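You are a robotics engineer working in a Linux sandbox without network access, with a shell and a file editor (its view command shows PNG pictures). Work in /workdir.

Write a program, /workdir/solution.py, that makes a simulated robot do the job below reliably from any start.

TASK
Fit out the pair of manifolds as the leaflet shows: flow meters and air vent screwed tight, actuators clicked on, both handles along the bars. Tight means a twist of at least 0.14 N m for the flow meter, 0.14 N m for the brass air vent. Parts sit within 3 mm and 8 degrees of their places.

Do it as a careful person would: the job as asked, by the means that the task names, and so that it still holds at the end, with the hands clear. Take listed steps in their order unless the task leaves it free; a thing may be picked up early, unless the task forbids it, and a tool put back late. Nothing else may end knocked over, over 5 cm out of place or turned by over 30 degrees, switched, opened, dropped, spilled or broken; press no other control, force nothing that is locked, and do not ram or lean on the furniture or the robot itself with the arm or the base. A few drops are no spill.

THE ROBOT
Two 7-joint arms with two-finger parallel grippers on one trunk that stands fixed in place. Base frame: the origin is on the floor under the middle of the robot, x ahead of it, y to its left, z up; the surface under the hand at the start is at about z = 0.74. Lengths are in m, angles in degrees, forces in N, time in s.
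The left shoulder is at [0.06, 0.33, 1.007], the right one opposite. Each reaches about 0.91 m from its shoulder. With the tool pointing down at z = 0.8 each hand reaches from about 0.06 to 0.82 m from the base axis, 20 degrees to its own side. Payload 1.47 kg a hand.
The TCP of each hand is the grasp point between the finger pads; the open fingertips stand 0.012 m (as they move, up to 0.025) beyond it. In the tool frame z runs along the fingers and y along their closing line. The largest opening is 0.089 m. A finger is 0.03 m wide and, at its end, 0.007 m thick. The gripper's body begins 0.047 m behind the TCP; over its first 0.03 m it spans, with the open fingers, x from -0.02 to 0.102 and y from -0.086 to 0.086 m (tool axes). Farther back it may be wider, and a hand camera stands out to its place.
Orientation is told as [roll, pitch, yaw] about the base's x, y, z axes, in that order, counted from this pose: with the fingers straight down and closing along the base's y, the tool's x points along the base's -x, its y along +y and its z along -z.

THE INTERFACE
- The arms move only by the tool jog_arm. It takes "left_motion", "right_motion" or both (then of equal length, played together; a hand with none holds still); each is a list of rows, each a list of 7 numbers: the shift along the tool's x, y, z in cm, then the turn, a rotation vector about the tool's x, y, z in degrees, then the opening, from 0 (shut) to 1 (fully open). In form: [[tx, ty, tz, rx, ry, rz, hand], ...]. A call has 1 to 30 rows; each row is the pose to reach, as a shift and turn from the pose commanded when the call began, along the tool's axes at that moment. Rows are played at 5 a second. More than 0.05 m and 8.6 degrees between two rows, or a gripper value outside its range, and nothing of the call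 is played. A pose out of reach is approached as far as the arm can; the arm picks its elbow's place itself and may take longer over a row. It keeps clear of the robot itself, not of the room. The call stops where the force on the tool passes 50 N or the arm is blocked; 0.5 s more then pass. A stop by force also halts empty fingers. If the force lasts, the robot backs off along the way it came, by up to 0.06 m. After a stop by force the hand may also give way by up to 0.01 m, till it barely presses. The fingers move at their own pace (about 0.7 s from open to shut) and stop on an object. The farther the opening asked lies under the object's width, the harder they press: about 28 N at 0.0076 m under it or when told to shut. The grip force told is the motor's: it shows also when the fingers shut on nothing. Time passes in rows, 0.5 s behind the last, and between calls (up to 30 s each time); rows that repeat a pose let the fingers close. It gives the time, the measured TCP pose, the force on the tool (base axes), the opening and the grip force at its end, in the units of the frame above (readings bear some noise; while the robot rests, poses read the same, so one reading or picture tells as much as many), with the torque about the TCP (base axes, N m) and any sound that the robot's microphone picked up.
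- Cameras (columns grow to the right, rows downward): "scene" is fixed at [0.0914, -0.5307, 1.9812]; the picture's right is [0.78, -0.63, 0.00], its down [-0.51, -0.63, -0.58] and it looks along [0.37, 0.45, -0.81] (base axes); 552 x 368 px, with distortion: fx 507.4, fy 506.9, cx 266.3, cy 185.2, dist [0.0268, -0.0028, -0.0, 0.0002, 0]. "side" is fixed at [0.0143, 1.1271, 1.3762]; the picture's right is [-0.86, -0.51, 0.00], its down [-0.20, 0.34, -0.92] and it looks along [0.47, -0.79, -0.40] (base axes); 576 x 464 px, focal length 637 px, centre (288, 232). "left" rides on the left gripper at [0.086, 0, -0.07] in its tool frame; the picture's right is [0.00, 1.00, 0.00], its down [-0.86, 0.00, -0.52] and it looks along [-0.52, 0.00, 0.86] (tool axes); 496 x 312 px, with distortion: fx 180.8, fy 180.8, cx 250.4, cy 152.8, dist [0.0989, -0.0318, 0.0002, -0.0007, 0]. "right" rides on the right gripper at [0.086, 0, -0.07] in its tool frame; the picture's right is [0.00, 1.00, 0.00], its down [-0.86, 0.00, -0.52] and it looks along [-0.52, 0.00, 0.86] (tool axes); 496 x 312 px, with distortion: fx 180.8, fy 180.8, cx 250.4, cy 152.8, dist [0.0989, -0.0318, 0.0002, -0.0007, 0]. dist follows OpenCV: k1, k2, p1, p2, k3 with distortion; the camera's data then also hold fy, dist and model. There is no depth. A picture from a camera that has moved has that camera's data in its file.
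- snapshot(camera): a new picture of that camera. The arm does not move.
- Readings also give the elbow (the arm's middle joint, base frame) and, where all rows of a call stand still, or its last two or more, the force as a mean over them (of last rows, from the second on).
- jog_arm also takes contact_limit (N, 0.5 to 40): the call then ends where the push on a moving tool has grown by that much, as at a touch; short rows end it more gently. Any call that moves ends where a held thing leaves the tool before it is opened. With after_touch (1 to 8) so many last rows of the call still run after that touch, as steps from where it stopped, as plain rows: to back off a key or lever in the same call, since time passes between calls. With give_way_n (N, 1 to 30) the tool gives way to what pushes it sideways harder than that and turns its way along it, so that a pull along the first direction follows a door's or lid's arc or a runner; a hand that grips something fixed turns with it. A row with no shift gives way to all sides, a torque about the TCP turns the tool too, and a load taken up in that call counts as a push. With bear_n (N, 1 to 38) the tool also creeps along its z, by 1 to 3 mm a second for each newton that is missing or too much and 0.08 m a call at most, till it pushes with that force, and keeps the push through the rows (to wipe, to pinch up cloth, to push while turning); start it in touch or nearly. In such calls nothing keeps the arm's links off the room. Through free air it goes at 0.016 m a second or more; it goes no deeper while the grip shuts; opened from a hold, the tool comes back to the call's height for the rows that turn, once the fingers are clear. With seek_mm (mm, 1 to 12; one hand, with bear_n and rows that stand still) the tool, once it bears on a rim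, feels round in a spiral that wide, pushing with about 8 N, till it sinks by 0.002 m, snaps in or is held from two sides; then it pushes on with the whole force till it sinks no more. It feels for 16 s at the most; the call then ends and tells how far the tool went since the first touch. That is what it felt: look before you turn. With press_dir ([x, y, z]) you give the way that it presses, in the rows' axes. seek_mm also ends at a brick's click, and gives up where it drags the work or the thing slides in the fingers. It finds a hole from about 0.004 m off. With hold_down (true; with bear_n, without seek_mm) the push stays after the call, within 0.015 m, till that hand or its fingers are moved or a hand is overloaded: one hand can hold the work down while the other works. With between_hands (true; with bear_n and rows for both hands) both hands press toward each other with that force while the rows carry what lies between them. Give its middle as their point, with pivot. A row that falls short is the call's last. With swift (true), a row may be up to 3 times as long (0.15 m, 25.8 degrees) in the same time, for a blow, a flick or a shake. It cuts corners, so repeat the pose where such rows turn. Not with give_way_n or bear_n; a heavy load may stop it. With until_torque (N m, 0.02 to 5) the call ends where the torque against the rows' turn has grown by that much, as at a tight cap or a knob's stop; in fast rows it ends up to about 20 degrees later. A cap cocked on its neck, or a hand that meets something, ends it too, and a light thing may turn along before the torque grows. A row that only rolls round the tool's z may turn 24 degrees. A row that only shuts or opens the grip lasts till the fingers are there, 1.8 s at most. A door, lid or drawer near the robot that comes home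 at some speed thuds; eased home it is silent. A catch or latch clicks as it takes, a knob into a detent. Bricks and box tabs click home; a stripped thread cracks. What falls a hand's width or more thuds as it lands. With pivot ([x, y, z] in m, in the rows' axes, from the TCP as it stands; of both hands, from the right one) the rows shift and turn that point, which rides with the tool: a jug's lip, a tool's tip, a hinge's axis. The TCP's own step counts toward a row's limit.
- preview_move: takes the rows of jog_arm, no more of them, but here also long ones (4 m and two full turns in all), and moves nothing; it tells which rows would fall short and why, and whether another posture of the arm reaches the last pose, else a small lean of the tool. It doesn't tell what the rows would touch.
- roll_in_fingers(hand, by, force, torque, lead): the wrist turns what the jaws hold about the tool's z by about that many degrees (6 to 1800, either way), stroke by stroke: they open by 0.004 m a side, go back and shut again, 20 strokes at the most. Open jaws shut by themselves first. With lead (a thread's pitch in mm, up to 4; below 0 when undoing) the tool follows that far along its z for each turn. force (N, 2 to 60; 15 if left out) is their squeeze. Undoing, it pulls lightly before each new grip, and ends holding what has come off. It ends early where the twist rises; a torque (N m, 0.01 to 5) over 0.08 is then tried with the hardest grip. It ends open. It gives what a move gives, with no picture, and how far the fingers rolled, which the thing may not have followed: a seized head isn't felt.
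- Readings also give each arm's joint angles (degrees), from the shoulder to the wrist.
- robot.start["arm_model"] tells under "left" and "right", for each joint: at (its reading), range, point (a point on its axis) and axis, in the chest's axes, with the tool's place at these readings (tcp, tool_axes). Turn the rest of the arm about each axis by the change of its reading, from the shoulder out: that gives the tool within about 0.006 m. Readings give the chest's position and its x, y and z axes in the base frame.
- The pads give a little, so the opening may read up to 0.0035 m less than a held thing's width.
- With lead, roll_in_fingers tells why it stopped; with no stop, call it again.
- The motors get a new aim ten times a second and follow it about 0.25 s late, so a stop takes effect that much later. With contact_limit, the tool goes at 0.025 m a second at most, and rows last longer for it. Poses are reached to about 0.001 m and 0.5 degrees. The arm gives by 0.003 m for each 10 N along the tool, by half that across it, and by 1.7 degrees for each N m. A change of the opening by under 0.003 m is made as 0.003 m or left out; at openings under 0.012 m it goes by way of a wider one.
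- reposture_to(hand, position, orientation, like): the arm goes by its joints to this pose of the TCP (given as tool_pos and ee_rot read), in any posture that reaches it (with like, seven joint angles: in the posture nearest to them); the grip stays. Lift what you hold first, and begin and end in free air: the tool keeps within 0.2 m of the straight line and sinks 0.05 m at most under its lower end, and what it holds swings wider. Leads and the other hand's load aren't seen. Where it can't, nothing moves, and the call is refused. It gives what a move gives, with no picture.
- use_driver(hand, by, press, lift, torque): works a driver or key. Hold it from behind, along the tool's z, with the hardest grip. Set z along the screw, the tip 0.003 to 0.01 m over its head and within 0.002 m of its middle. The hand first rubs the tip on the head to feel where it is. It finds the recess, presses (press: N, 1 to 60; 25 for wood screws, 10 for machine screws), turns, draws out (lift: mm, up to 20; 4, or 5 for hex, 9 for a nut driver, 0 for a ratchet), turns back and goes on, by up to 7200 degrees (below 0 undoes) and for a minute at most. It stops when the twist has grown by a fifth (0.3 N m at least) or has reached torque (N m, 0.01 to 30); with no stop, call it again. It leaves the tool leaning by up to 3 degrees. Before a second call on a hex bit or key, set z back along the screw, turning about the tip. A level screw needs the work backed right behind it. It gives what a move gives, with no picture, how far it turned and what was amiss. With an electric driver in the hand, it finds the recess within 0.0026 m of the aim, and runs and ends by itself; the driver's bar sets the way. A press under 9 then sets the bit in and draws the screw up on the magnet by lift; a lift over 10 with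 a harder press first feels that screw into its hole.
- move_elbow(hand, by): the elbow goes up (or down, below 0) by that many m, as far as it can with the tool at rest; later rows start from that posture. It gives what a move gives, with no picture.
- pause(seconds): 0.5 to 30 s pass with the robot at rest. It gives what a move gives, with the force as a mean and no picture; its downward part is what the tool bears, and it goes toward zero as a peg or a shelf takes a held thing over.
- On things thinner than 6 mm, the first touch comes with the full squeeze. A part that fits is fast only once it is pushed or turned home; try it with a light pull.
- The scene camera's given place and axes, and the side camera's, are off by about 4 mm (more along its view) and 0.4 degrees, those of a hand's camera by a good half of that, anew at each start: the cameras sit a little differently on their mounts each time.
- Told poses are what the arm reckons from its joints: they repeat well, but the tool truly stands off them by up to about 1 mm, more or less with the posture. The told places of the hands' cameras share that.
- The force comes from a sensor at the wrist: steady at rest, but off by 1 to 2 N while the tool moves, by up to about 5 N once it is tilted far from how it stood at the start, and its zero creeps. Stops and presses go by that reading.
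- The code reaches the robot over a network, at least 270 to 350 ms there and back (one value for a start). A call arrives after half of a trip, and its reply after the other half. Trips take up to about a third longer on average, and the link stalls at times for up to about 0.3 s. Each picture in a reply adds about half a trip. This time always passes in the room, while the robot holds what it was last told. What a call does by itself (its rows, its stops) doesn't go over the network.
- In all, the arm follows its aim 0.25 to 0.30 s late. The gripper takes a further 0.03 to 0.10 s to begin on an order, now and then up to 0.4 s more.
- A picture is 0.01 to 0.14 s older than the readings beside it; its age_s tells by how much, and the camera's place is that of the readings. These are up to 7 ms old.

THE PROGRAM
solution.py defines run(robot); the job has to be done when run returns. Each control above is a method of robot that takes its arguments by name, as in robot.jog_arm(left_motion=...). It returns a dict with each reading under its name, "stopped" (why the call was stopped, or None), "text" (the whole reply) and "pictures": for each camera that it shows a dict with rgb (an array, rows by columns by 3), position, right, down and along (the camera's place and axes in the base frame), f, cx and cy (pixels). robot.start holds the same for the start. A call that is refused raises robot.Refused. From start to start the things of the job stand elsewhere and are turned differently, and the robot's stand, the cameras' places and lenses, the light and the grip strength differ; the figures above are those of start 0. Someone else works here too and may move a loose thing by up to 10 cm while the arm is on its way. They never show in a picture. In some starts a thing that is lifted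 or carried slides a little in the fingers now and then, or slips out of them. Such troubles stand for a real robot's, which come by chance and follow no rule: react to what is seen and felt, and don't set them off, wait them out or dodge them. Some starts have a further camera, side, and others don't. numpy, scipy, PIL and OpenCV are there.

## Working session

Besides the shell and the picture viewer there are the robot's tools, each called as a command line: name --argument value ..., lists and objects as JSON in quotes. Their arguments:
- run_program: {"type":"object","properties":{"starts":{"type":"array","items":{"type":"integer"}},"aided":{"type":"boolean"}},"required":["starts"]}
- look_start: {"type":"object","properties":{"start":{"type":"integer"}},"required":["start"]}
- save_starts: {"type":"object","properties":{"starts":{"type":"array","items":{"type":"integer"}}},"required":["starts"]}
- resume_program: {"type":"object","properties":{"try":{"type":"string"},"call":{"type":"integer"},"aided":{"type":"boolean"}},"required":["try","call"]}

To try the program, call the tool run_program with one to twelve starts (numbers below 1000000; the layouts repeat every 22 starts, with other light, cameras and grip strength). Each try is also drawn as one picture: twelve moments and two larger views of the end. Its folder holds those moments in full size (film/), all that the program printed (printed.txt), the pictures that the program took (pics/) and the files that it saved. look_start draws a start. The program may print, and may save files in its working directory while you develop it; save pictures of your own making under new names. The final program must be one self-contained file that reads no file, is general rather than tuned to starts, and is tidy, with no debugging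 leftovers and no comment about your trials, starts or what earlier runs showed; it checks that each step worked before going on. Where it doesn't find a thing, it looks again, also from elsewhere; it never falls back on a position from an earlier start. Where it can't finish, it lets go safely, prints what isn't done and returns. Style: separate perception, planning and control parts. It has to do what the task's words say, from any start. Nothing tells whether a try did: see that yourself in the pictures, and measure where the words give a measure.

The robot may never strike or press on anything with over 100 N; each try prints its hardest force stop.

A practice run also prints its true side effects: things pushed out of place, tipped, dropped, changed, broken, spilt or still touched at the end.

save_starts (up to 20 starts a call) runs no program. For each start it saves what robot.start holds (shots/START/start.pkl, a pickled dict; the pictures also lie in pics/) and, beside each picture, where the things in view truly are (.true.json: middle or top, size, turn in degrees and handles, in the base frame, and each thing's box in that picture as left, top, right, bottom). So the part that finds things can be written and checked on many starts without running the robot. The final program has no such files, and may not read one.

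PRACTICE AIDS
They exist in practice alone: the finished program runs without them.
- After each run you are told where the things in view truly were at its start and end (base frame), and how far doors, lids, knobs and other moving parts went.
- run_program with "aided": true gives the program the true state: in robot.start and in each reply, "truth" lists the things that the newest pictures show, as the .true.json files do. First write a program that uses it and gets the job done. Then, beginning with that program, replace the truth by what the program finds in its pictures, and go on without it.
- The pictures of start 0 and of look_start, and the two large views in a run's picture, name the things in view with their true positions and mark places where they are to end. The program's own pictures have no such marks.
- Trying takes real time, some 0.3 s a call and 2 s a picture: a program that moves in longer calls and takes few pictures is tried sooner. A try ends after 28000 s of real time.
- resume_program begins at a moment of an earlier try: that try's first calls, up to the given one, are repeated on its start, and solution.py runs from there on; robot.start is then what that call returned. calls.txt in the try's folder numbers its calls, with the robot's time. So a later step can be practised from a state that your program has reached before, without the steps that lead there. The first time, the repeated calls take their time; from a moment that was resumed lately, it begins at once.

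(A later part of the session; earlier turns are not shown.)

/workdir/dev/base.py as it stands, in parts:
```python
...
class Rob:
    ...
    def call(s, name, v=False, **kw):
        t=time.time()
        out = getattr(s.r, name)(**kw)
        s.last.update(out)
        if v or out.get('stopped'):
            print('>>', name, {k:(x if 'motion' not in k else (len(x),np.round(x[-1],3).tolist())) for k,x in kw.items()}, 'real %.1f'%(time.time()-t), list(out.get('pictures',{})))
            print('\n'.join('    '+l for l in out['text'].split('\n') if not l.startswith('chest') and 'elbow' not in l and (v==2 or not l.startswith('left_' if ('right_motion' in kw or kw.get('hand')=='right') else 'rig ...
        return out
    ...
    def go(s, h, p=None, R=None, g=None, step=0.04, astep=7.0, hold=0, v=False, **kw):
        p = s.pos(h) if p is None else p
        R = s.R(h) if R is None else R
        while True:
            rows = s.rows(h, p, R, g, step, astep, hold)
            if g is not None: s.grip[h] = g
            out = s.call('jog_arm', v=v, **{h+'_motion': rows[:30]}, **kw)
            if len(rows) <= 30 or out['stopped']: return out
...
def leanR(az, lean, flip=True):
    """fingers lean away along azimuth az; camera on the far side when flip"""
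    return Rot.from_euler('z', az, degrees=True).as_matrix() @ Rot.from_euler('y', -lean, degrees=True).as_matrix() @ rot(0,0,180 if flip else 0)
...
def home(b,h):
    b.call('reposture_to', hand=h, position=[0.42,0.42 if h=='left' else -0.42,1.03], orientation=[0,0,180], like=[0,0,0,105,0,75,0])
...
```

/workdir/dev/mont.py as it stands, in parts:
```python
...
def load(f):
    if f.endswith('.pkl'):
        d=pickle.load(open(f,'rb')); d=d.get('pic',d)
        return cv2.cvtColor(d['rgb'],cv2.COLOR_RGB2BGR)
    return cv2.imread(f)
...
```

```bash
cd /workdir; sed -e 's/the force on the tool changed.*/CONTACT/' -e "s/'name': //; s/'foot_top_z'//" runs/011_start0/printed.txt | cut -c1-260 | head -175
```

```text
touch    n3 [ 706.1 -124.3  888. ] F [0.2, 0.0, 0.2] T [0.0, 0.06, 0.03] o 0.0269 stopped in row 5 (right hand): CONTACT
bear     n4 [ 707.7 -123.2  887.8] F [-12.0, -3.7, 37.8] T [-0.35, 0.88, 0.02] o 0.0252 
pause    n5 [ 707.7 -123.2  887.8] F [-11.9, -3.7, 38.0] T [-0.37, 0.9, 0.03] o 0.0252 
step     n6 [ 707.7 -123.3  887.8] F [-11.9, -3.6, 41.4] T [-0.37, 0.94, 0.02] o 0.0257 
step     n7 [ 707.7 -123.3  887.8] F [-13.8, -4.0, 44.9] T [-0.43, 1.01, 0.03] o 0.0257 
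step     n8 [ 708.5 -123.2  888. ] F [-0.9, -0.4, 2.6] T [-0.01, 0.14, 0.03] o 0.0231 stops so far: 1, the hardest at 52 N stopped in row 1 (right hand): the force on the tool passed its limit at 52 N (the readings are from after the stop); the commanded pose 
step     n9 [ 708.4 -123.4  888. ] F [-1.5, -0.9, 5.8] T [0.04, 0.21, 0.04] o 0.0231 stops so far: 1, the hardest at 52 N
step     n10 [ 708.4 -123.3  888. ] F [-3.2, -1.2, 9.5] T [-0.04, 0.27, 0.05] o 0.0236 stops so far: 1, the hardest at 52 N
step     n11 [ 708.4 -123.2  888. ] F [-4.7, -1.9, 13.0] T [-0.06, 0.38, 0.03] o 0.0236 stops so far: 1, the hardest at 52 N
step     n12 [ 708.4 -123.1  887.9] F [-6.5, -2.3, 16.7] T [-0.11, 0.44, 0.03] o 0.024 stops so far: 1, the hardest at 52 N
step     n13 [ 708.4 -123.   887.9] F [-7.9, -2.9, 20.6] T [-0.18, 0.58, 0.03] o 0.0245 stops so far: 1, the hardest at 52 N
step     n14 [ 708.4 -122.9  887.9] F [-9.8, -3.4, 24.2] T [-0.22, 0.64, 0.03] o 0.0245 stops so far: 1, the hardest at 52 N
step     n15 [ 708.4 -122.8  887.8] F [-11.3, -3.8, 28.0] T [-0.3, 0.75, 0.03] o 0.0248 stops so far: 1, the hardest at 52 N
step     n16 [ 708.3 -122.8  887.9] F [-11.5, -3.4, 31.3] T [-0.33, 0.79, 0.02] o 0.0248 stops so far: 1, the hardest at 52 N
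step     n17 [ 708.3 -122.7  887.8] F [-12.9, -3.8, 34.7] T [-0.38, 0.88, 0.01] o 0.0248 stops so far: 1, the hardest at 52 N
   truth {'red thermometer', 'centre': [0.706, -0.124, 0.848], 'yaw': -91.0, 'tilt': 0, : [0.834, 0.862]}
up       n19 [ 708.5 -123.5  909.6] F [0.2, 0.1, 0.2] T [-0.02, 0.01, 0.03] o 0.0264 stops so far: 1, the hardest at 52 N stopped in row 5 (right hand): the held thing left the tool; the commanded pose is now the measured one
grip     n23 [ 705.  -123.9  875.2] F [0.5, -0.1, 0.5] T [0.0, 0.06, 0.0] o 0.042 stops so far: 1, the hardest at 52 N
pull     n24 [ 704.7 -124.1  876. ] F [0.2, -0.1, 0.0] T [0.02, 0.03, 0.01] o 0.042 stops so far: 1, the hardest at 52 N
pull     n25 [ 704.8 -124.   876.9] F [0.3, 0.2, 0.0] T [-0.03, 0.04, 0.02] o 0.042 stops so far: 1, the hardest at 52 N
pull     n26 [ 705.  -124.2  878. ] F [0.3, -0.2, -0.2] T [0.02, 0.03, 0.02] o 0.042 stops so far: 1, the hardest at 52 N
pull     n27 [ 705.1 -124.1  878.9] F [0.2, 0.0, -0.2] T [0.0, 0.02, 0.01] o 0.042 stops so far: 1, the hardest at 52 N
pull     n28 [ 704.9 -124.1  880.1] F [0.4, 0.0, -0.6] T [0.0, 0.05, 0.02] o 0.042 stops so far: 1, the hardest at 52 N
   truth {'red thermometer', 'centre': [0.706, -0.124, 0.853], 'yaw': -91.0, 'tilt': 0, : [0.839, 0.867]}
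at       n36 [ 739.4 -312.4  805.4] F [0.5, 0.2, 0.2] T [-0.02, 0.06, 0.01] o 0.0476 stops so far: 1, the hardest at 52 N
grip     n37 [ 739.4 -312.2  805.4] F [0.5, 0.9, 0.1] T [-0.02, 0.05, 0.01] o 0.0316 stops so far: 1, the hardest at 52 N
lift     n39 [ 738.6 -312.2  969.4] F [0.3, -0.1, -1.1] T [0.01, 0.03, 0.02] o 0.0316 stops so far: 1, the hardest at 52 N
over     n43 [ 705.4 -185.4  905.5] F [0.6, 0.1, -1.1] T [-0.02, 0.07, 0.03] o 0.0316 stops so far: 1, the hardest at 52 N
touch    n44 [ 705.  -185.   902.3] F [0.7, 0.2, 0.2] T [-0.05, 0.05, 0.03] o 0.0316 stops so far: 1, the hardest at 52 N stopped in row 4 (right hand): CONTACT
step     n45 [ 705.  -185.   902.3] F [0.1, 0.0, 1.9] T [-0.05, 0.09, 0.02] o 0.0316 stops so far: 1, the hardest at 52 N
step     n46 [ 705.  -185.   902.3] F [0.0, 0.0, 3.9] T [-0.05, 0.11, 0.02] o 0.0316 stops so far: 1, the hardest at 52 N
step     n47 [ 705.  -185.   902.3] F [-0.6, -0.1, 5.1] T [-0.08, 0.15, 0.02] o 0.0316 stops so far: 1, the hardest at 52 N
pull     n48 [ 705.1 -185.   902.3] F [0.5, 0.1, 2.7] T [-0.05, 0.1, 0.02] o 0.0316 stops so far: 1, the hardest at 52 N
pull     n49 [ 704.8 -185.1  902.3] F [0.4, 0.2, -0.8] T [-0.03, 0.04, 0.02] o 0.0316 stops so far: 1, the hardest at 52 N
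pull     n50 [ 705.1 -184.9  905.3] F [0.5, 0.0, -0.9] T [0.0, 0.06, 0.02] o 0.0316 stops so far: 1, the hardest at 52 N
pull     n51 [ 705.2 -185.3  907.2] F [0.3, 0.0, -1.0] T [0.0, 0.03, 0.02] o 0.0316 stops so far: 1, the hardest at 52 N
touch    n52 [ 705.4 -184.9  902.4] F [0.5, 0.2, 0.4] T [-0.03, 0.07, 0.02] o 0.0316 stops so far: 1, the hardest at 52 N stopped in row 5 (right hand): CONTACT
spin     n53 [ 705.5 -185.1  902.4] F [0.3, -0.2, 2.2] T [-0.08, 0.02, 0.02] o 0.0316 stops so far: 1, the hardest at 52 N
pull     n54 [ 705.1 -185.   902.4] F [0.1, 0.1, -0.7] T [-0.04, 0.02, 0.02] o 0.0316 stops so far: 1, the hardest at 52 N
pull     n55 [ 705.2 -185.3  905.9] F [0.3, 0.2, -1.3] T [-0.04, 0.03, 0.03] o 0.0316 stops so far: 1, the hardest at 52 N
pull     n56 [ 705.2 -185.1  907.2] F [0.3, 0.3, -0.9] T [-0.05, 0.04, 0.03] o 0.0316 stops so far: 1, the hardest at 52 N
pull     n57 [ 705.1 -185.3  909. ] F [0.5, 0.3, -0.9] T [-0.04, 0.06, 0.02] o 0.0316 stops so far: 1, the hardest at 52 N
back     n58 [ 705.2 -184.6  902. ] F [0.0, -0.3, 0.4] T [-0.06, -0.02, 0.03] o 0.0316 stops so far: 1, the hardest at 52 N
roll     n59 [ 705.4 -184.2  899.3] F [0.2, 0.4, 0.2] T [-0.06, 0.03, 0.02] o 0.0 stops so far: 1, the hardest at 52 N fingers rolled: 110.0 strokes: 2 stopped: the grip shut on nothing
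stopped: the grip shut on nothing 641.6
grip     n60 [ 705.4 -184.2  899.3] F [0.3, 0.3, 0.1] T [-0.06, 0.05, 0.02] o 0.0 stops so far: 1, the hardest at 52 N
inch     n61 [ 705.4 -184.1  899.3] F [0.5, 0.4, 0.1] T [-0.05, 0.07, 0.02] o 0.0 stops so far: 1, the hardest at 52 N
inch     n62 [ 705.4 -184.1  899.3] F [0.5, 0.3, 0.3] T [-0.04, 0.08, 0.02] o 0.0 stops so far: 1, the hardest at 52 N
inch     n63 [ 705.4 -184.1  899.2] F [0.3, 0.5, -0.2] T [-0.08, 0.04, 0.01] o 0.0 stops so far: 1, the hardest at 52 N
inch     n64 [ 705.4 -184.1  899.2] F [0.1, 0.4, 0.0] T [-0.05, 0.01, 0.02] o 0.0 stops so far: 1, the hardest at 52 N
inch     n65 [ 705.4 -184.2  899.2] F [0.2, 0.3, 0.3] T [-0.03, 0.02, 0.02] o 0.0 stops so far: 1, the hardest at 52 N
inch     n66 [ 705.4 -184.3  899.2] F [0.4, 0.5, 0.2] T [-0.06, 0.06, 0.02] o 0.0 stops so far: 1, the hardest at 52 N
inch     n67 [ 705.4 -184.2  899.2] F [0.2, 0.4, -0.1] T [-0.05, 0.03, 0.01] o 0.0 stops so far: 1, the hardest at 52 N
inch     n68 [ 705.4 -184.   899.2] F [0.2, 0.5, 0.2] T [-0.07, 0.02, 0.01] o 0.0 stops so far: 1, the hardest at 52 N
at       n76 [470.5 194.5 785.6] F [0.0, -0.2, 0.3] T [0.05, -0.01, 0.0] o 0.0576 stops so far: 1, the hardest at 52 N
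grip     n77 [470.6 194.6 785.9] F [0.0, -0.2, 0.2] T [0.04, 0.0, 0.0] o 0.0411 stops so far: 1, the hardest at 52 N
lift     n79 [471.5 195.5 970.5] F [-0.1, -0.1, -0.5] T [0.02, -0.02, -0.01] o 0.0411 stops so far: 1, the hardest at 52 N
over     n82 [604.4 115.5 885.1] F [0.1, 0.0, -0.3] T [0.01, 0.01, -0.01] o 0.0411 stops so far: 1, the hardest at 52 N
   truth {'valve actuator', 'centre': [0.605, 0.115, 0.865], 'yaw': -103.0, 'tilt': 0, : [0.839, 0.891]}
touch    n84 [604.1 115.4 870.2] F [0.1, -0.2, 0.8] T [-0.01, 0.02, -0.01] o 0.0411 stops so far: 1, the hardest at 52 N stopped in row 9 (left hand): CONTACT
   truth {'valve actuator', 'centre': [0.605, 0.115, 0.85], 'yaw': -103.0, 'tilt': 1, : [0.824, 0.877]}
step     n86 [604.2 115.4 870.2] F [-0.1, 0.1, 2.4] T [0.01, 0.05, -0.01] o 0.0411 stops so far: 1, the hardest at 52 N
step     n87 [604.5 115.3 870.1] F [-0.8, 0.4, 5.7] T [0.01, 0.1, -0.02] o 0.0411 stops so far: 1, the hardest at 52 N
step     n88 [605.1 114.8 870.4] F [-1.8, 0.9, 7.5] T [0.02, 0.16, -0.01] o 0.0411 stops so far: 1, the hardest at 52 N
step     n89 [605.  114.9 870.3] F [-1.9, 0.7, 9.8] T [0.02, 0.18, -0.01] o 0.0411 stops so far: 1, the hardest at 52 N
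step     n90 [605.  114.9 870.3] F [-2.7, 1.1, 11.3] T [0.01, 0.19, -0.01] o 0.0411 stops so far: 1, the hardest at 52 N
step     n91 [605.1 114.8 870.3] F [-4.3, 1.6, 14.4] T [0.05, 0.23, -0.01] o 0.0411 stops so far: 1, the hardest at 52 N
step     n92 [605.2 114.8 870.2] F [-5.4, 2.3, 16.2] T [0.03, 0.25, -0.01] o 0.0411 stops so far: 1, the hardest at 52 N
step     n93 [605.2 114.8 870.2] F [-7.1, 3.0, 19.3] T [0.07, 0.27, 0.0] o 0.0411 stops so far: 1, the hardest at 52 N
step     n94 [605.3 114.7 870.1] F [-7.6, 3.4, 20.6] T [0.07, 0.3, 0.01] o 0.0411 stops so far: 1, the hardest at 52 N
step     n95 [605.5 114.6 869.9] F [-8.3, 3.5, 22.0] T [0.14, 0.28, 0.01] o 0.0411 stops so far: 1, the hardest at 52 N
step     n96 [605.8 114.9 869.7] F [-10.0, 4.3, 25.0] T [0.16, 0.28, 0.02] o 0.0411 stops so far: 1, the hardest at 52 N
step     n97 [604.5 115.2 868.7] F [-11.8, 4.8, 26.1] T [0.1, 0.22, 0.02] o 0.0411 heard: snap stops so far: 1, the hardest at 52 N
step     n98 [604.6 115.2 868.6] F [-14.7, 6.6, 29.5] T [0.11, 0.34, 0.02] o 0.0411 stops so far: 1, the hardest at 52 N
step     n99 [604.6 115.1 868.5] F [-15.4, 7.0, 31.2] T [0.14, 0.38, 0.02] o 0.0411 stops so far: 1, the hardest at 52 N
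step     n100 [604.7 115.1 868.3] F [-13.8, 5.8, 31.6] T [0.17, 0.35, 0.0] o 0.0411 stops so far: 1, the hardest at 52 N
step     n101 [605.5 115.  866.9] F [-13.4, 5.8, 32.3] T [0.2, 0.34, -0.05] o 0.0411 stops so far: 1, the hardest at 52 N
step     n102 [606.2 114.7 865.1] F [-12.6, 5.7, 32.4] T [0.19, 0.38, -0.08] o 0.0417 stops so far: 1, the hardest at 52 N
step     n103 [606.4 114.7 864.6] F [-11.4, 5.8, 33.0] T [0.2, 0.34, -0.06] o 0.0417 stops so far: 1, the hardest at 52 N
   truth {'valve actuator', 'centre': [0.605, 0.115, 0.849], 'yaw': -102.0, 'tilt': 0, : [0.823, 0.875]}
pull     n106 [606.4 114.5 864.5] F [-9.9, 5.0, 29.4] T [0.2, 0.28, -0.06] o 0.0417 stops so far: 1, the hardest at 52 N
pull     n107 [606.4 114.6 864.5] F [-8.2, 4.3, 26.2] T [0.17, 0.24, -0.05] o 0.0417 stops so far: 1, the hardest at 52 N
pull     n108 [606.4 114.6 864.5] F [-6.6, 3.6, 23.1] T [0.15, 0.19, -0.04] o 0.0417 stops so far: 1, the hardest at 52 N
pull     n109 [606.4 114.6 864.5] F [-4.9, 2.8, 20.0] T [0.14, 0.14, -0.03] o 0.0417 stops so far: 1, the hardest at 52 N
pull     n110 [606.4 114.6 864.5] F [-3.2, 2.2, 16.9] T [0.1, 0.08, -0.02] o 0.0417 stops so far: 1, the hardest at 52 N
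pull     n111 [606.4 114.6 864.5] F [-1.5, 1.3, 13.5] T [0.1, 0.04, -0.01] o 0.0417 stops so far: 1, the hardest at 52 N
pull     n112 [606.4 114.6 864.5] F [0.2, 0.4, 10.2] T [0.12, 0.0, -0.01] o 0.0417 stops so far: 1, the hardest at 52 N
pull     n113 [606.4 114.6 864.5] F [1.9, -0.1, 7.2] T [0.07, -0.05, -0.01] o 0.0417 stops so far: 1, the hardest at 52 N
pull     n114 [606.4 114.6 864.5] F [3.4, -1.0, 4.1] T [0.07, -0.13, -0.01] o 0.0417 stops so far: 1, the hardest at 52 N
pull     n115 [606.4 114.6 864.5] F [5.1, -1.9, 0.8] T [0.08, -0.17, -0.01] o 0.0417 stops so far: 1, the hardest at 52 N
pull     n116 [606.4 114.6 864.5] F [6.8, -2.5, -2.3] T [0.05, -0.2, -0.01] o 0.0417 stops so far: 1, the hardest at 52 N
pull     n117 [606.4 114.6 864.5] F [8.5, -3.3, -5.5] T [0.03, -0.26, -0.01] o 0.0417 stops so far: 1, the hardest at 52 N
pull     n118 [606.4 114.6 864.5] F [10.2, -4.0, -8.8] T [0.01, -0.3, 0.01] o 0.0417 stops so far: 1, the hardest at 52 N
   truth {'valve actuator', 'centre': [0.605, 0.115, 0.849], 'yaw': -102.0, 'tilt': 0, : [0.823, 0.875]}
touch    n126 [704.6 114.7 894.8] F [0.0, -0.2, 0.6] T [0.05, 0.01, 0.0] o 0.0275 stops so far: 1, the hardest at 52 N stopped in row 3 (left hand): CONTACT
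step     n127 [705.  114.5 894.7] F [-1.0, 0.0, 4.1] T [0.09, 0.02, 0.0] o 0.0275 stops so far: 1, the hardest at 52 N
step     n128 [706.1 114.2 894.8] F [-1.4, 0.3, 7.3] T [0.08, 0.02, 0.0] o 0.0275 stops so far: 1, the hardest at 52 N
step     n129 [706.1 114.3 894.7] F [-2.8, 0.4, 11.0] T [0.1, 0.04, 0.01] o 0.0275 stops so far: 1, the hardest at 52 N
step     n130 [706.  114.1 894.6] F [-3.2, 1.4, 14.3] T [0.15, 0.05, -0.01] o 0.0281 stops so far: 1, the hardest at 52 N
step     n131 [706.5 115.1 895.1] F [-4.8, 2.4, 18.0] T [0.18, 0.18, 0.01] o 0.0248 stops so far: 1, the hardest at 52 N
step     n132 [706.5 115.1 895. ] F [-7.2, 2.9, 21.9] T [0.21, 0.23, 0.02] o 0.0248 stops so far: 1, the hardest at 52 N
step     n133 [706.4 115.1 895. ] F [-9.0, 3.4, 25.7] T [0.26, 0.28, 0.02] o 0.0248 stops so far: 1, the hardest at 52 N
step     n134 [706.4 115.1 895. ] F [-11.0, 4.3, 29.5] T [0.25, 0.33, 0.02] o 0.0248 stops so far: 1, the hardest at 52 N
step     n135 [706.4 115.1 894.9] F [-12.9, 4.9, 33.1] T [0.29, 0.4, 0.01] o 0.0248 stops so far: 1, the hardest at 52 N
step     n136 [706.4 115.1 894.9] F [-15.0, 5.6, 36.9] T [0.33, 0.44, 0.01] o 0.0248 stops so far: 1, the hardest at 52 N
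step     n137 [706.4 115.1 894.9] F [-15.9, 6.9, 40.3] T [0.36, 0.51, -0.01] o 0.0248 stops so far: 1, the hardest at 52 N
step     n138 [706.4 115.1 894.8] F [-18.8, 7.1, 44.2] T [0.39, 0.59, 0.01] o 0.0248 stops so far: 1, the hardest at 52 N
step     n139 [706.5 115.1 895.2] F [-3.1, 0.5, 3.3] T [0.08, 0.09, -0.01] o 0.0248 stops so far: 2, the hardest at 52 N stopped in row 1 (left hand): the force on the tool passed its limit at 52 N (the readings are from after the stop); the commanded pose is 
step     n140 [706.5 115.1 895.2] F [-5.1, 1.1, 6.8] T [0.1, 0.16, 0.0] o 0.0248 stops so far: 2, the hardest at 52 N
   truth {'red lock ring', 'centre': [0.706, 0.115, 0.863], 'yaw': -50.0, 'tilt': 0, : [0.855, 0.87]}
grip     n146 [705.2 115.8 883.7] F [0.2, -0.2, 0.1] T [0.03, 0.02, 0.0] o 0.0332 stops so far: 2, the hardest at 52 N
pull     n147 [704.9 116.  884.3] F [0.1, -0.1, 0.1] T [0.02, 0.02, 0.0] o 0.0332 stops so far: 2, the hardest at 52 N
pull     n148 [705.  116.  885.3] F [0.1, -0.1, 0.1] T [0.02, 0.01, 0.0] o 0.0332 stops so far: 2, the hardest at 52 N
pull     n149 [705.3 116.  886.4] F [0.1, -0.1, -0.1] T [0.01, 0.01, 0.0] o 0.0332 stops so far: 2, the hardest at 52 N
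pull     n150 [705.1 115.9 887.2] F [0.1, 0.2, -0.1] T [-0.03, 0.01, -0.01] o 0.0332 stops so far: 2, the hardest at 52 N
pull     n151 [705.3 115.7 888.4] F [0.0, 0.1, 0.0] T [-0.02, 0.0, -0.01] o 0.0332 stops so far: 2, the hardest at 52 N
   truth {'red lock ring', 'centre': [0.705, 0.116, 0.867], 'yaw': -48.0, 'tilt': 0, : [0.86, 0.875]}
```

```bash
cd /workdir; ls runs/011_start0 runs/011_start0/film; cd runs/011_start0; python3 ../../dev/mont.py ../../v/a.png vent.pkl vent_end.pkl act_end.pkl film/11*.png -c 2 -s 1.7
```

```text
runs/011_start0:
act_end.pkl
calls.txt
film
film.png
pics
printed.txt
solution.py
vent.pkl
vent_end.pkl

runs/011_start0/film:
00_253s.png
01_285s.png
02_317s.png
03_353s.png
04_392s.png
05_436s.png
06_459s.png
07_511s.png
08_566s.png
09_642s.png
10_713s.png
11_763s.png
```

View /workdir/v/a.png

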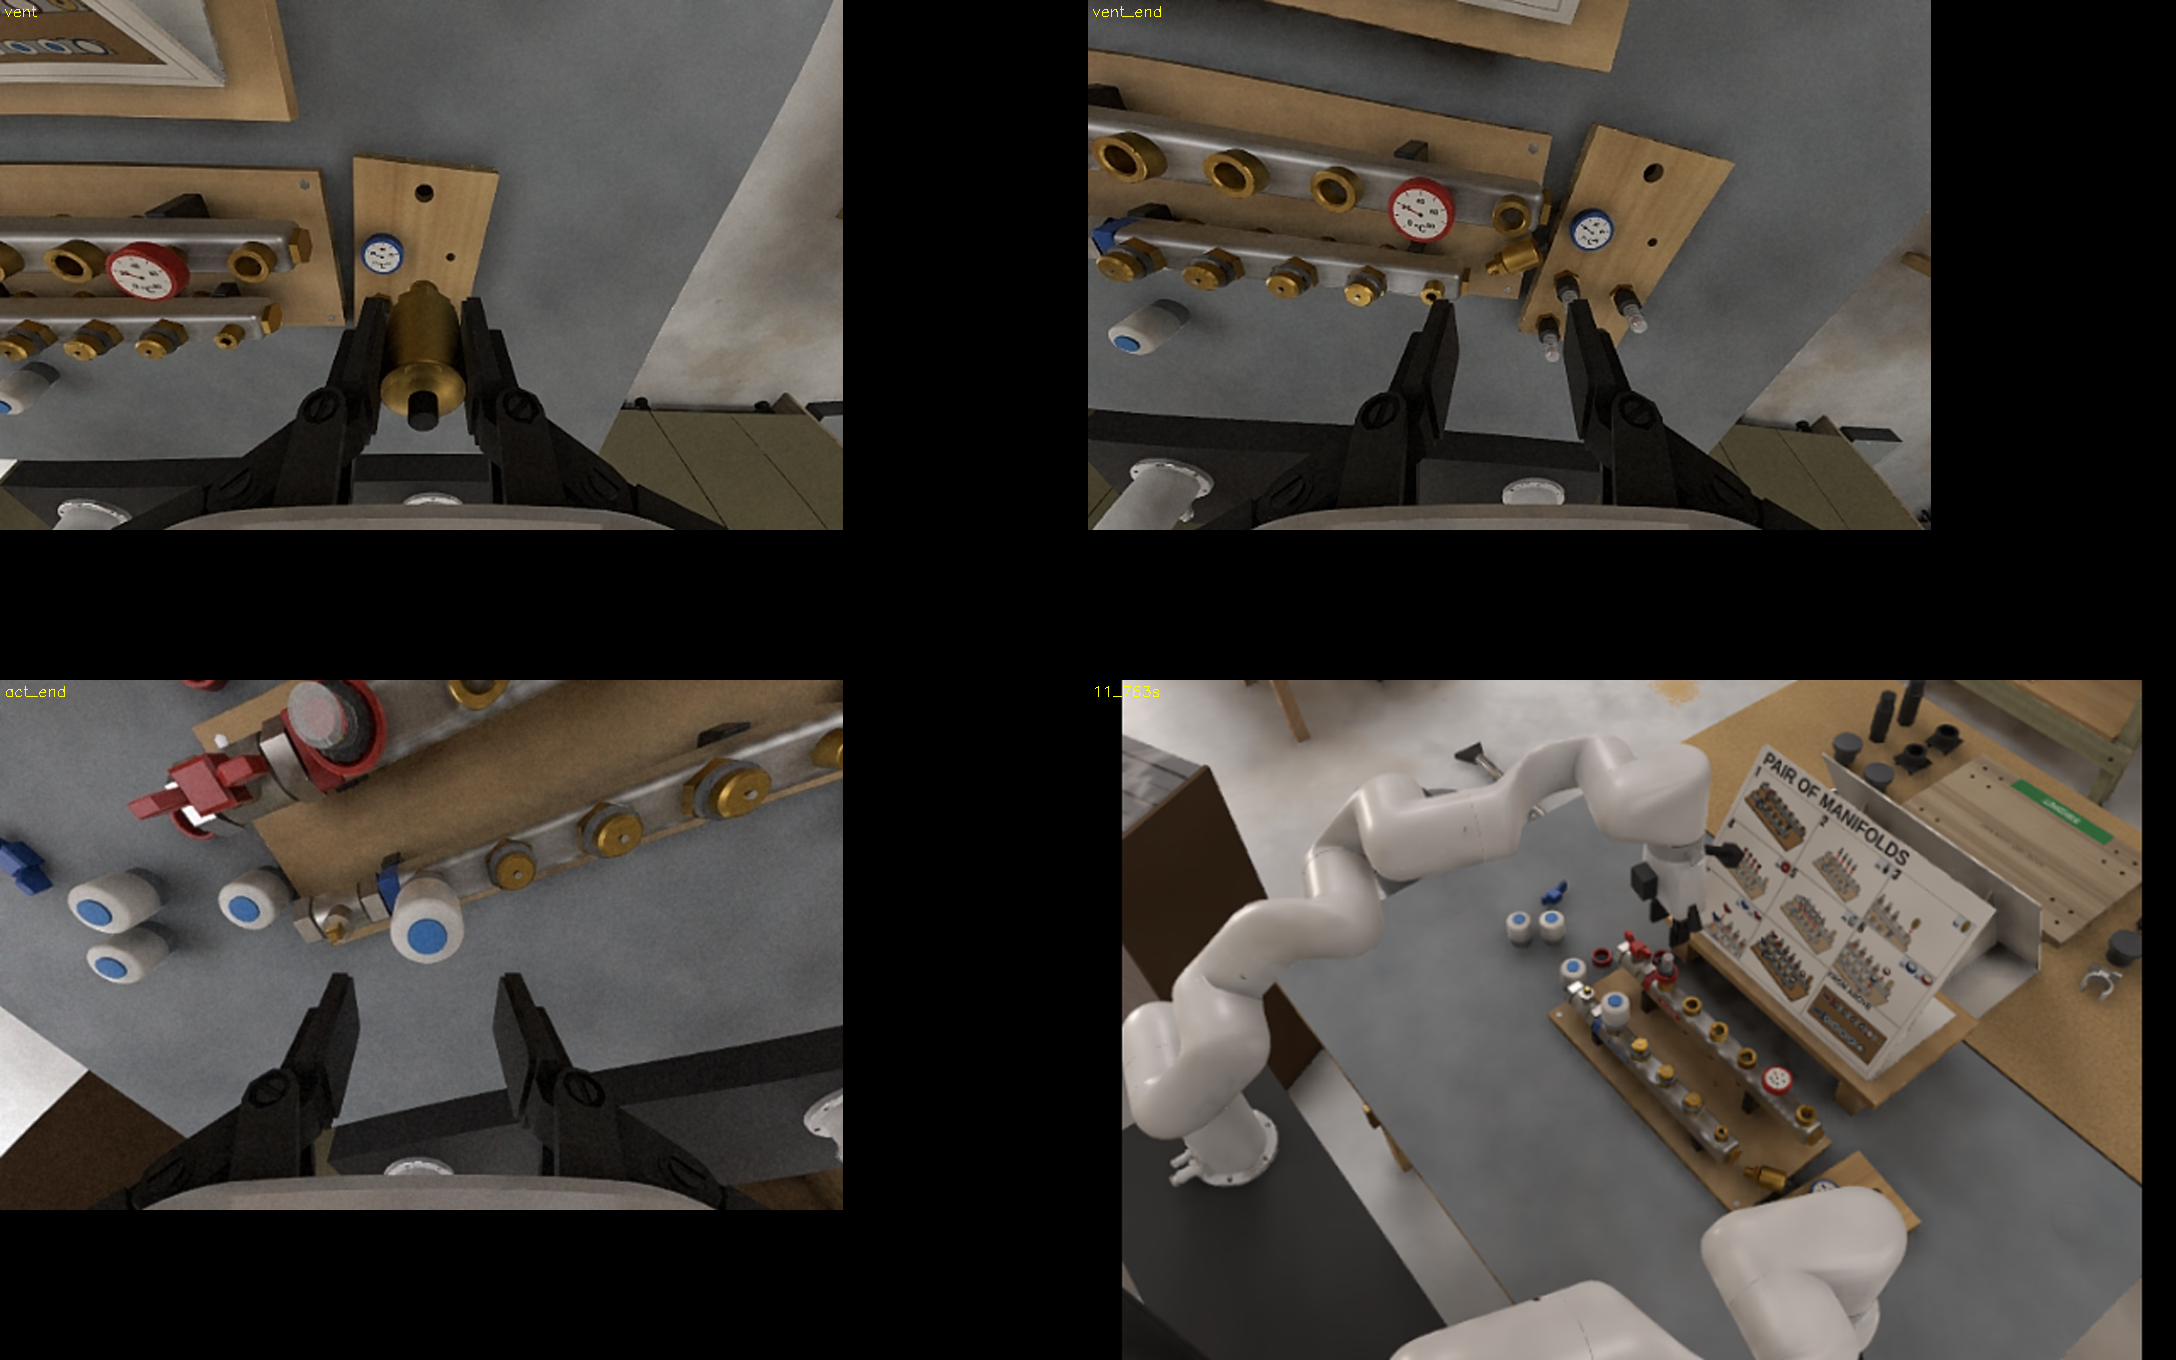

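```bash
cd /workdir; python3 - <<'EOF'
import pickle,numpy as np,json
for s in range(0,22,3):
    d=pickle.load(open(f'shots/{s}/start.pkl','rb'))
    t=json.load(open(f'shots/{s}/pics/000_scene.true.json'))['things']
    print(s,d['chest position'],d['left_tool_pos'],d['right_tool_pos'],sorted(set(x['foot_top_z'][0] for x in t)))
print(d.keys()); print(json.dumps(d['arm_model']['left'])[:900])
EOF
grep -n "left the tool" -B12 -A3 runs/006_start0/printed.txt | cut -c1-200 | tail -40
grep -m1 "lies on the" runs/007_start0/printed.txt | cut -c130-600
cat > dev/e9.py <<'EOF'
def run(robot):
    b = Rob(robot)
    home(b,'left'); home(b,'right')
    data=[]
    for h,s in (('right',-1),('left',1)):
        P=[(0.56,0.10,1.04,-15,25),(0.62,0.08,0.97,-95,0),(0.62,0.05,0.95,-20,15),(0.62,0.08,0.97,70,0)]
        P+=[(0.66,0.32,0.96,0,30),(0.52,0.30,0.97,0,25)] if s<0 else [(0.70,0.28,0.99,0,30),(0.70,0.48,0.99,10,30),(0.50,0.48,0.99,15,25),(0.48,0.25,0.99,-5,25)]
        for (x,y,z,az,lean) in P:
            b.go(h,[x,s*y,z],leanR(az*s,lean)); 
            if b.last['stopped']: print(h,x,y,z,b.last['stopped'])
            o=b.call('snapshot',camera=h)
            data.append((h,o['pictures'][h],{k:v for k,v in o.items() if k!='pictures'}))
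        home(b,h)
    o=b.call('snapshot',camera='scene')
    pickle.dump((data,o),open('survey.pkl','wb'))
EOF
cat dev/base.py dev/x.py dev/e9.py > solution.py
```

```text
0 [0.0001, 0.0, 1.0069] [0.3984, 0.2353, 1.1067] [0.4351, -0.1581, 1.0479] [0.74, 0.75, 0.751]
3 [0.0, 0.0, 1.0071] [0.4165, 0.2014, 1.0724] [0.4533, -0.0946, 1.0325] [0.74, 0.75, 0.751]
6 [0.0, 0.0001, 1.0068] [0.4046, 0.2254, 1.1019] [0.4479, -0.1139, 1.0451] [0.74, 0.75, 0.751]
9 [0.0001, -0.0001, 1.007] [0.3867, 0.2536, 1.0599] [0.3835, -0.0799, 1.1332] [0.74, 0.75, 0.751]
12 [-0.0001, 0.0001, 1.007] [0.3581, 0.1594, 1.1112] [0.354, -0.1668, 1.0938] [0.74, 0.75, 0.751]
15 [-0.0002, 0.0002, 1.007] [0.3214, 0.6333, 1.1244] [0.3844, -0.0743, 1.0759] [0.74, 0.75, 0.751]
18 [-0.0001, 0.0001, 1.0069] [0.364, 0.1441, 1.1234] [0.3533, -0.1698, 1.135] [0.74, 0.75, 0.751]
21 [-0.0001, -0.0, 1.0072] [0.3898, 0.2496, 1.0801] [0.3824, -0.0844, 1.1209] [0.74, 0.75, 0.751]
dict_keys(['stopped', 'text', 'time', 'left_tool_pos', 'left_ee_rot', 'left_ft_force', 'left_wrist_torque', 'left_opening', 'left_grasp_force', 'left_joint angles', 'left_elbow', 'right_tool_pos', 'right_ee_rot', 'right_ft_force', 'right_wrist_torque', 'right_opening', 'right_grasp_force', 'right_joint angles', 'right_elbow', 'chest position', 'chest axes', 'pictures', 'arm_model'])
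{"at": [76.13, -41.83, -42.15, 122.4, -26.76, 91.03, -138.31], "range": [[-175.0, 175.0], [-116.0, 118.0], [-175.0, 175.0], [-3.0, 181.0], [-175.0, 175.0], [-95.0, 178.0], [-175.0, 175.0]], "point": [[0.06, 0.33, 0.0], [0.06, 0.33, 0.0], [0.0132, 0.5197, 0.2183], [0.0543, 0.5, 0.2443], [0.3324, 0.2993, 0.3198], [0.3324, 0.2993, 0.3198], [0.3895, 0.2491, 0.2228]], "axis": [[0.0, 0.0, -1.0], [0.9708, 0.2398, 0.0], [0.1599, -0.6474, -0.7452], [0.5999, 0.6632, -0.4475], [-0.7475, 0.664, -0.0181], [0.664, 0.7477, 0.0029], [-0.0021, -0.002, 1.0]], "slides": [false, false, false, false, false, false, false], "tcp": [0.3898, 0.2494, 0.073], "tool_axes": [[-1.0, -0.0015, -0.0021], [-0.0015, 1.0, 0.002], [0.0021, 0.002, -1.0]]}
299-    time: 300.8
300-    left_tool_pos: [0.5614, 0.3299, 0.8191]
301-    left_ee_rot: [0.0, 0.2, -180.0]
302-    left_ft_force: [-0.2, -0.1, 0.1]
303-    left_wrist_torque: [0.02, -0.02, 0.01]
304-    left_opening: 0.0
305-    left_grasp_force: 22.4
306-    left_joint angles: [-4.1, 17.7, 4.2, 120.7, -2.0, 41.4, 1.4]
307-    left joints allow a turn about the tool's z of: [210.0, -210.0]
308-    heard: thud
309-    hardest press of base, trunk or arm so far: 168 N
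310-    stops so far: 5
311:    stopped in row 4 (left hand): the held thing left the tool; the commanded pose is now the measured one
312->> jog_arm {'left_motion': (7, [-0.051, -0.01, 3.049, -0.0, -0.2, 0.0, 0.0]), 'contact_limit': 6} real 1.1 []
313-    time: 302.3
314-    left_tool_pos: [0.5617, 0.3302, 0.8163]
opped in row 2 (right hand): the force on the tool changed by as much as was asked; the commanded pose now lies on the row's line, as far along as the tool got | right joints allow a turn about the tool's z of: [190.0, -200.0] stopped in row 2 (right hand): the force on the tool changed by as much as was asked; the commanded pose now lies on the row's line, as far along as the tool got
```

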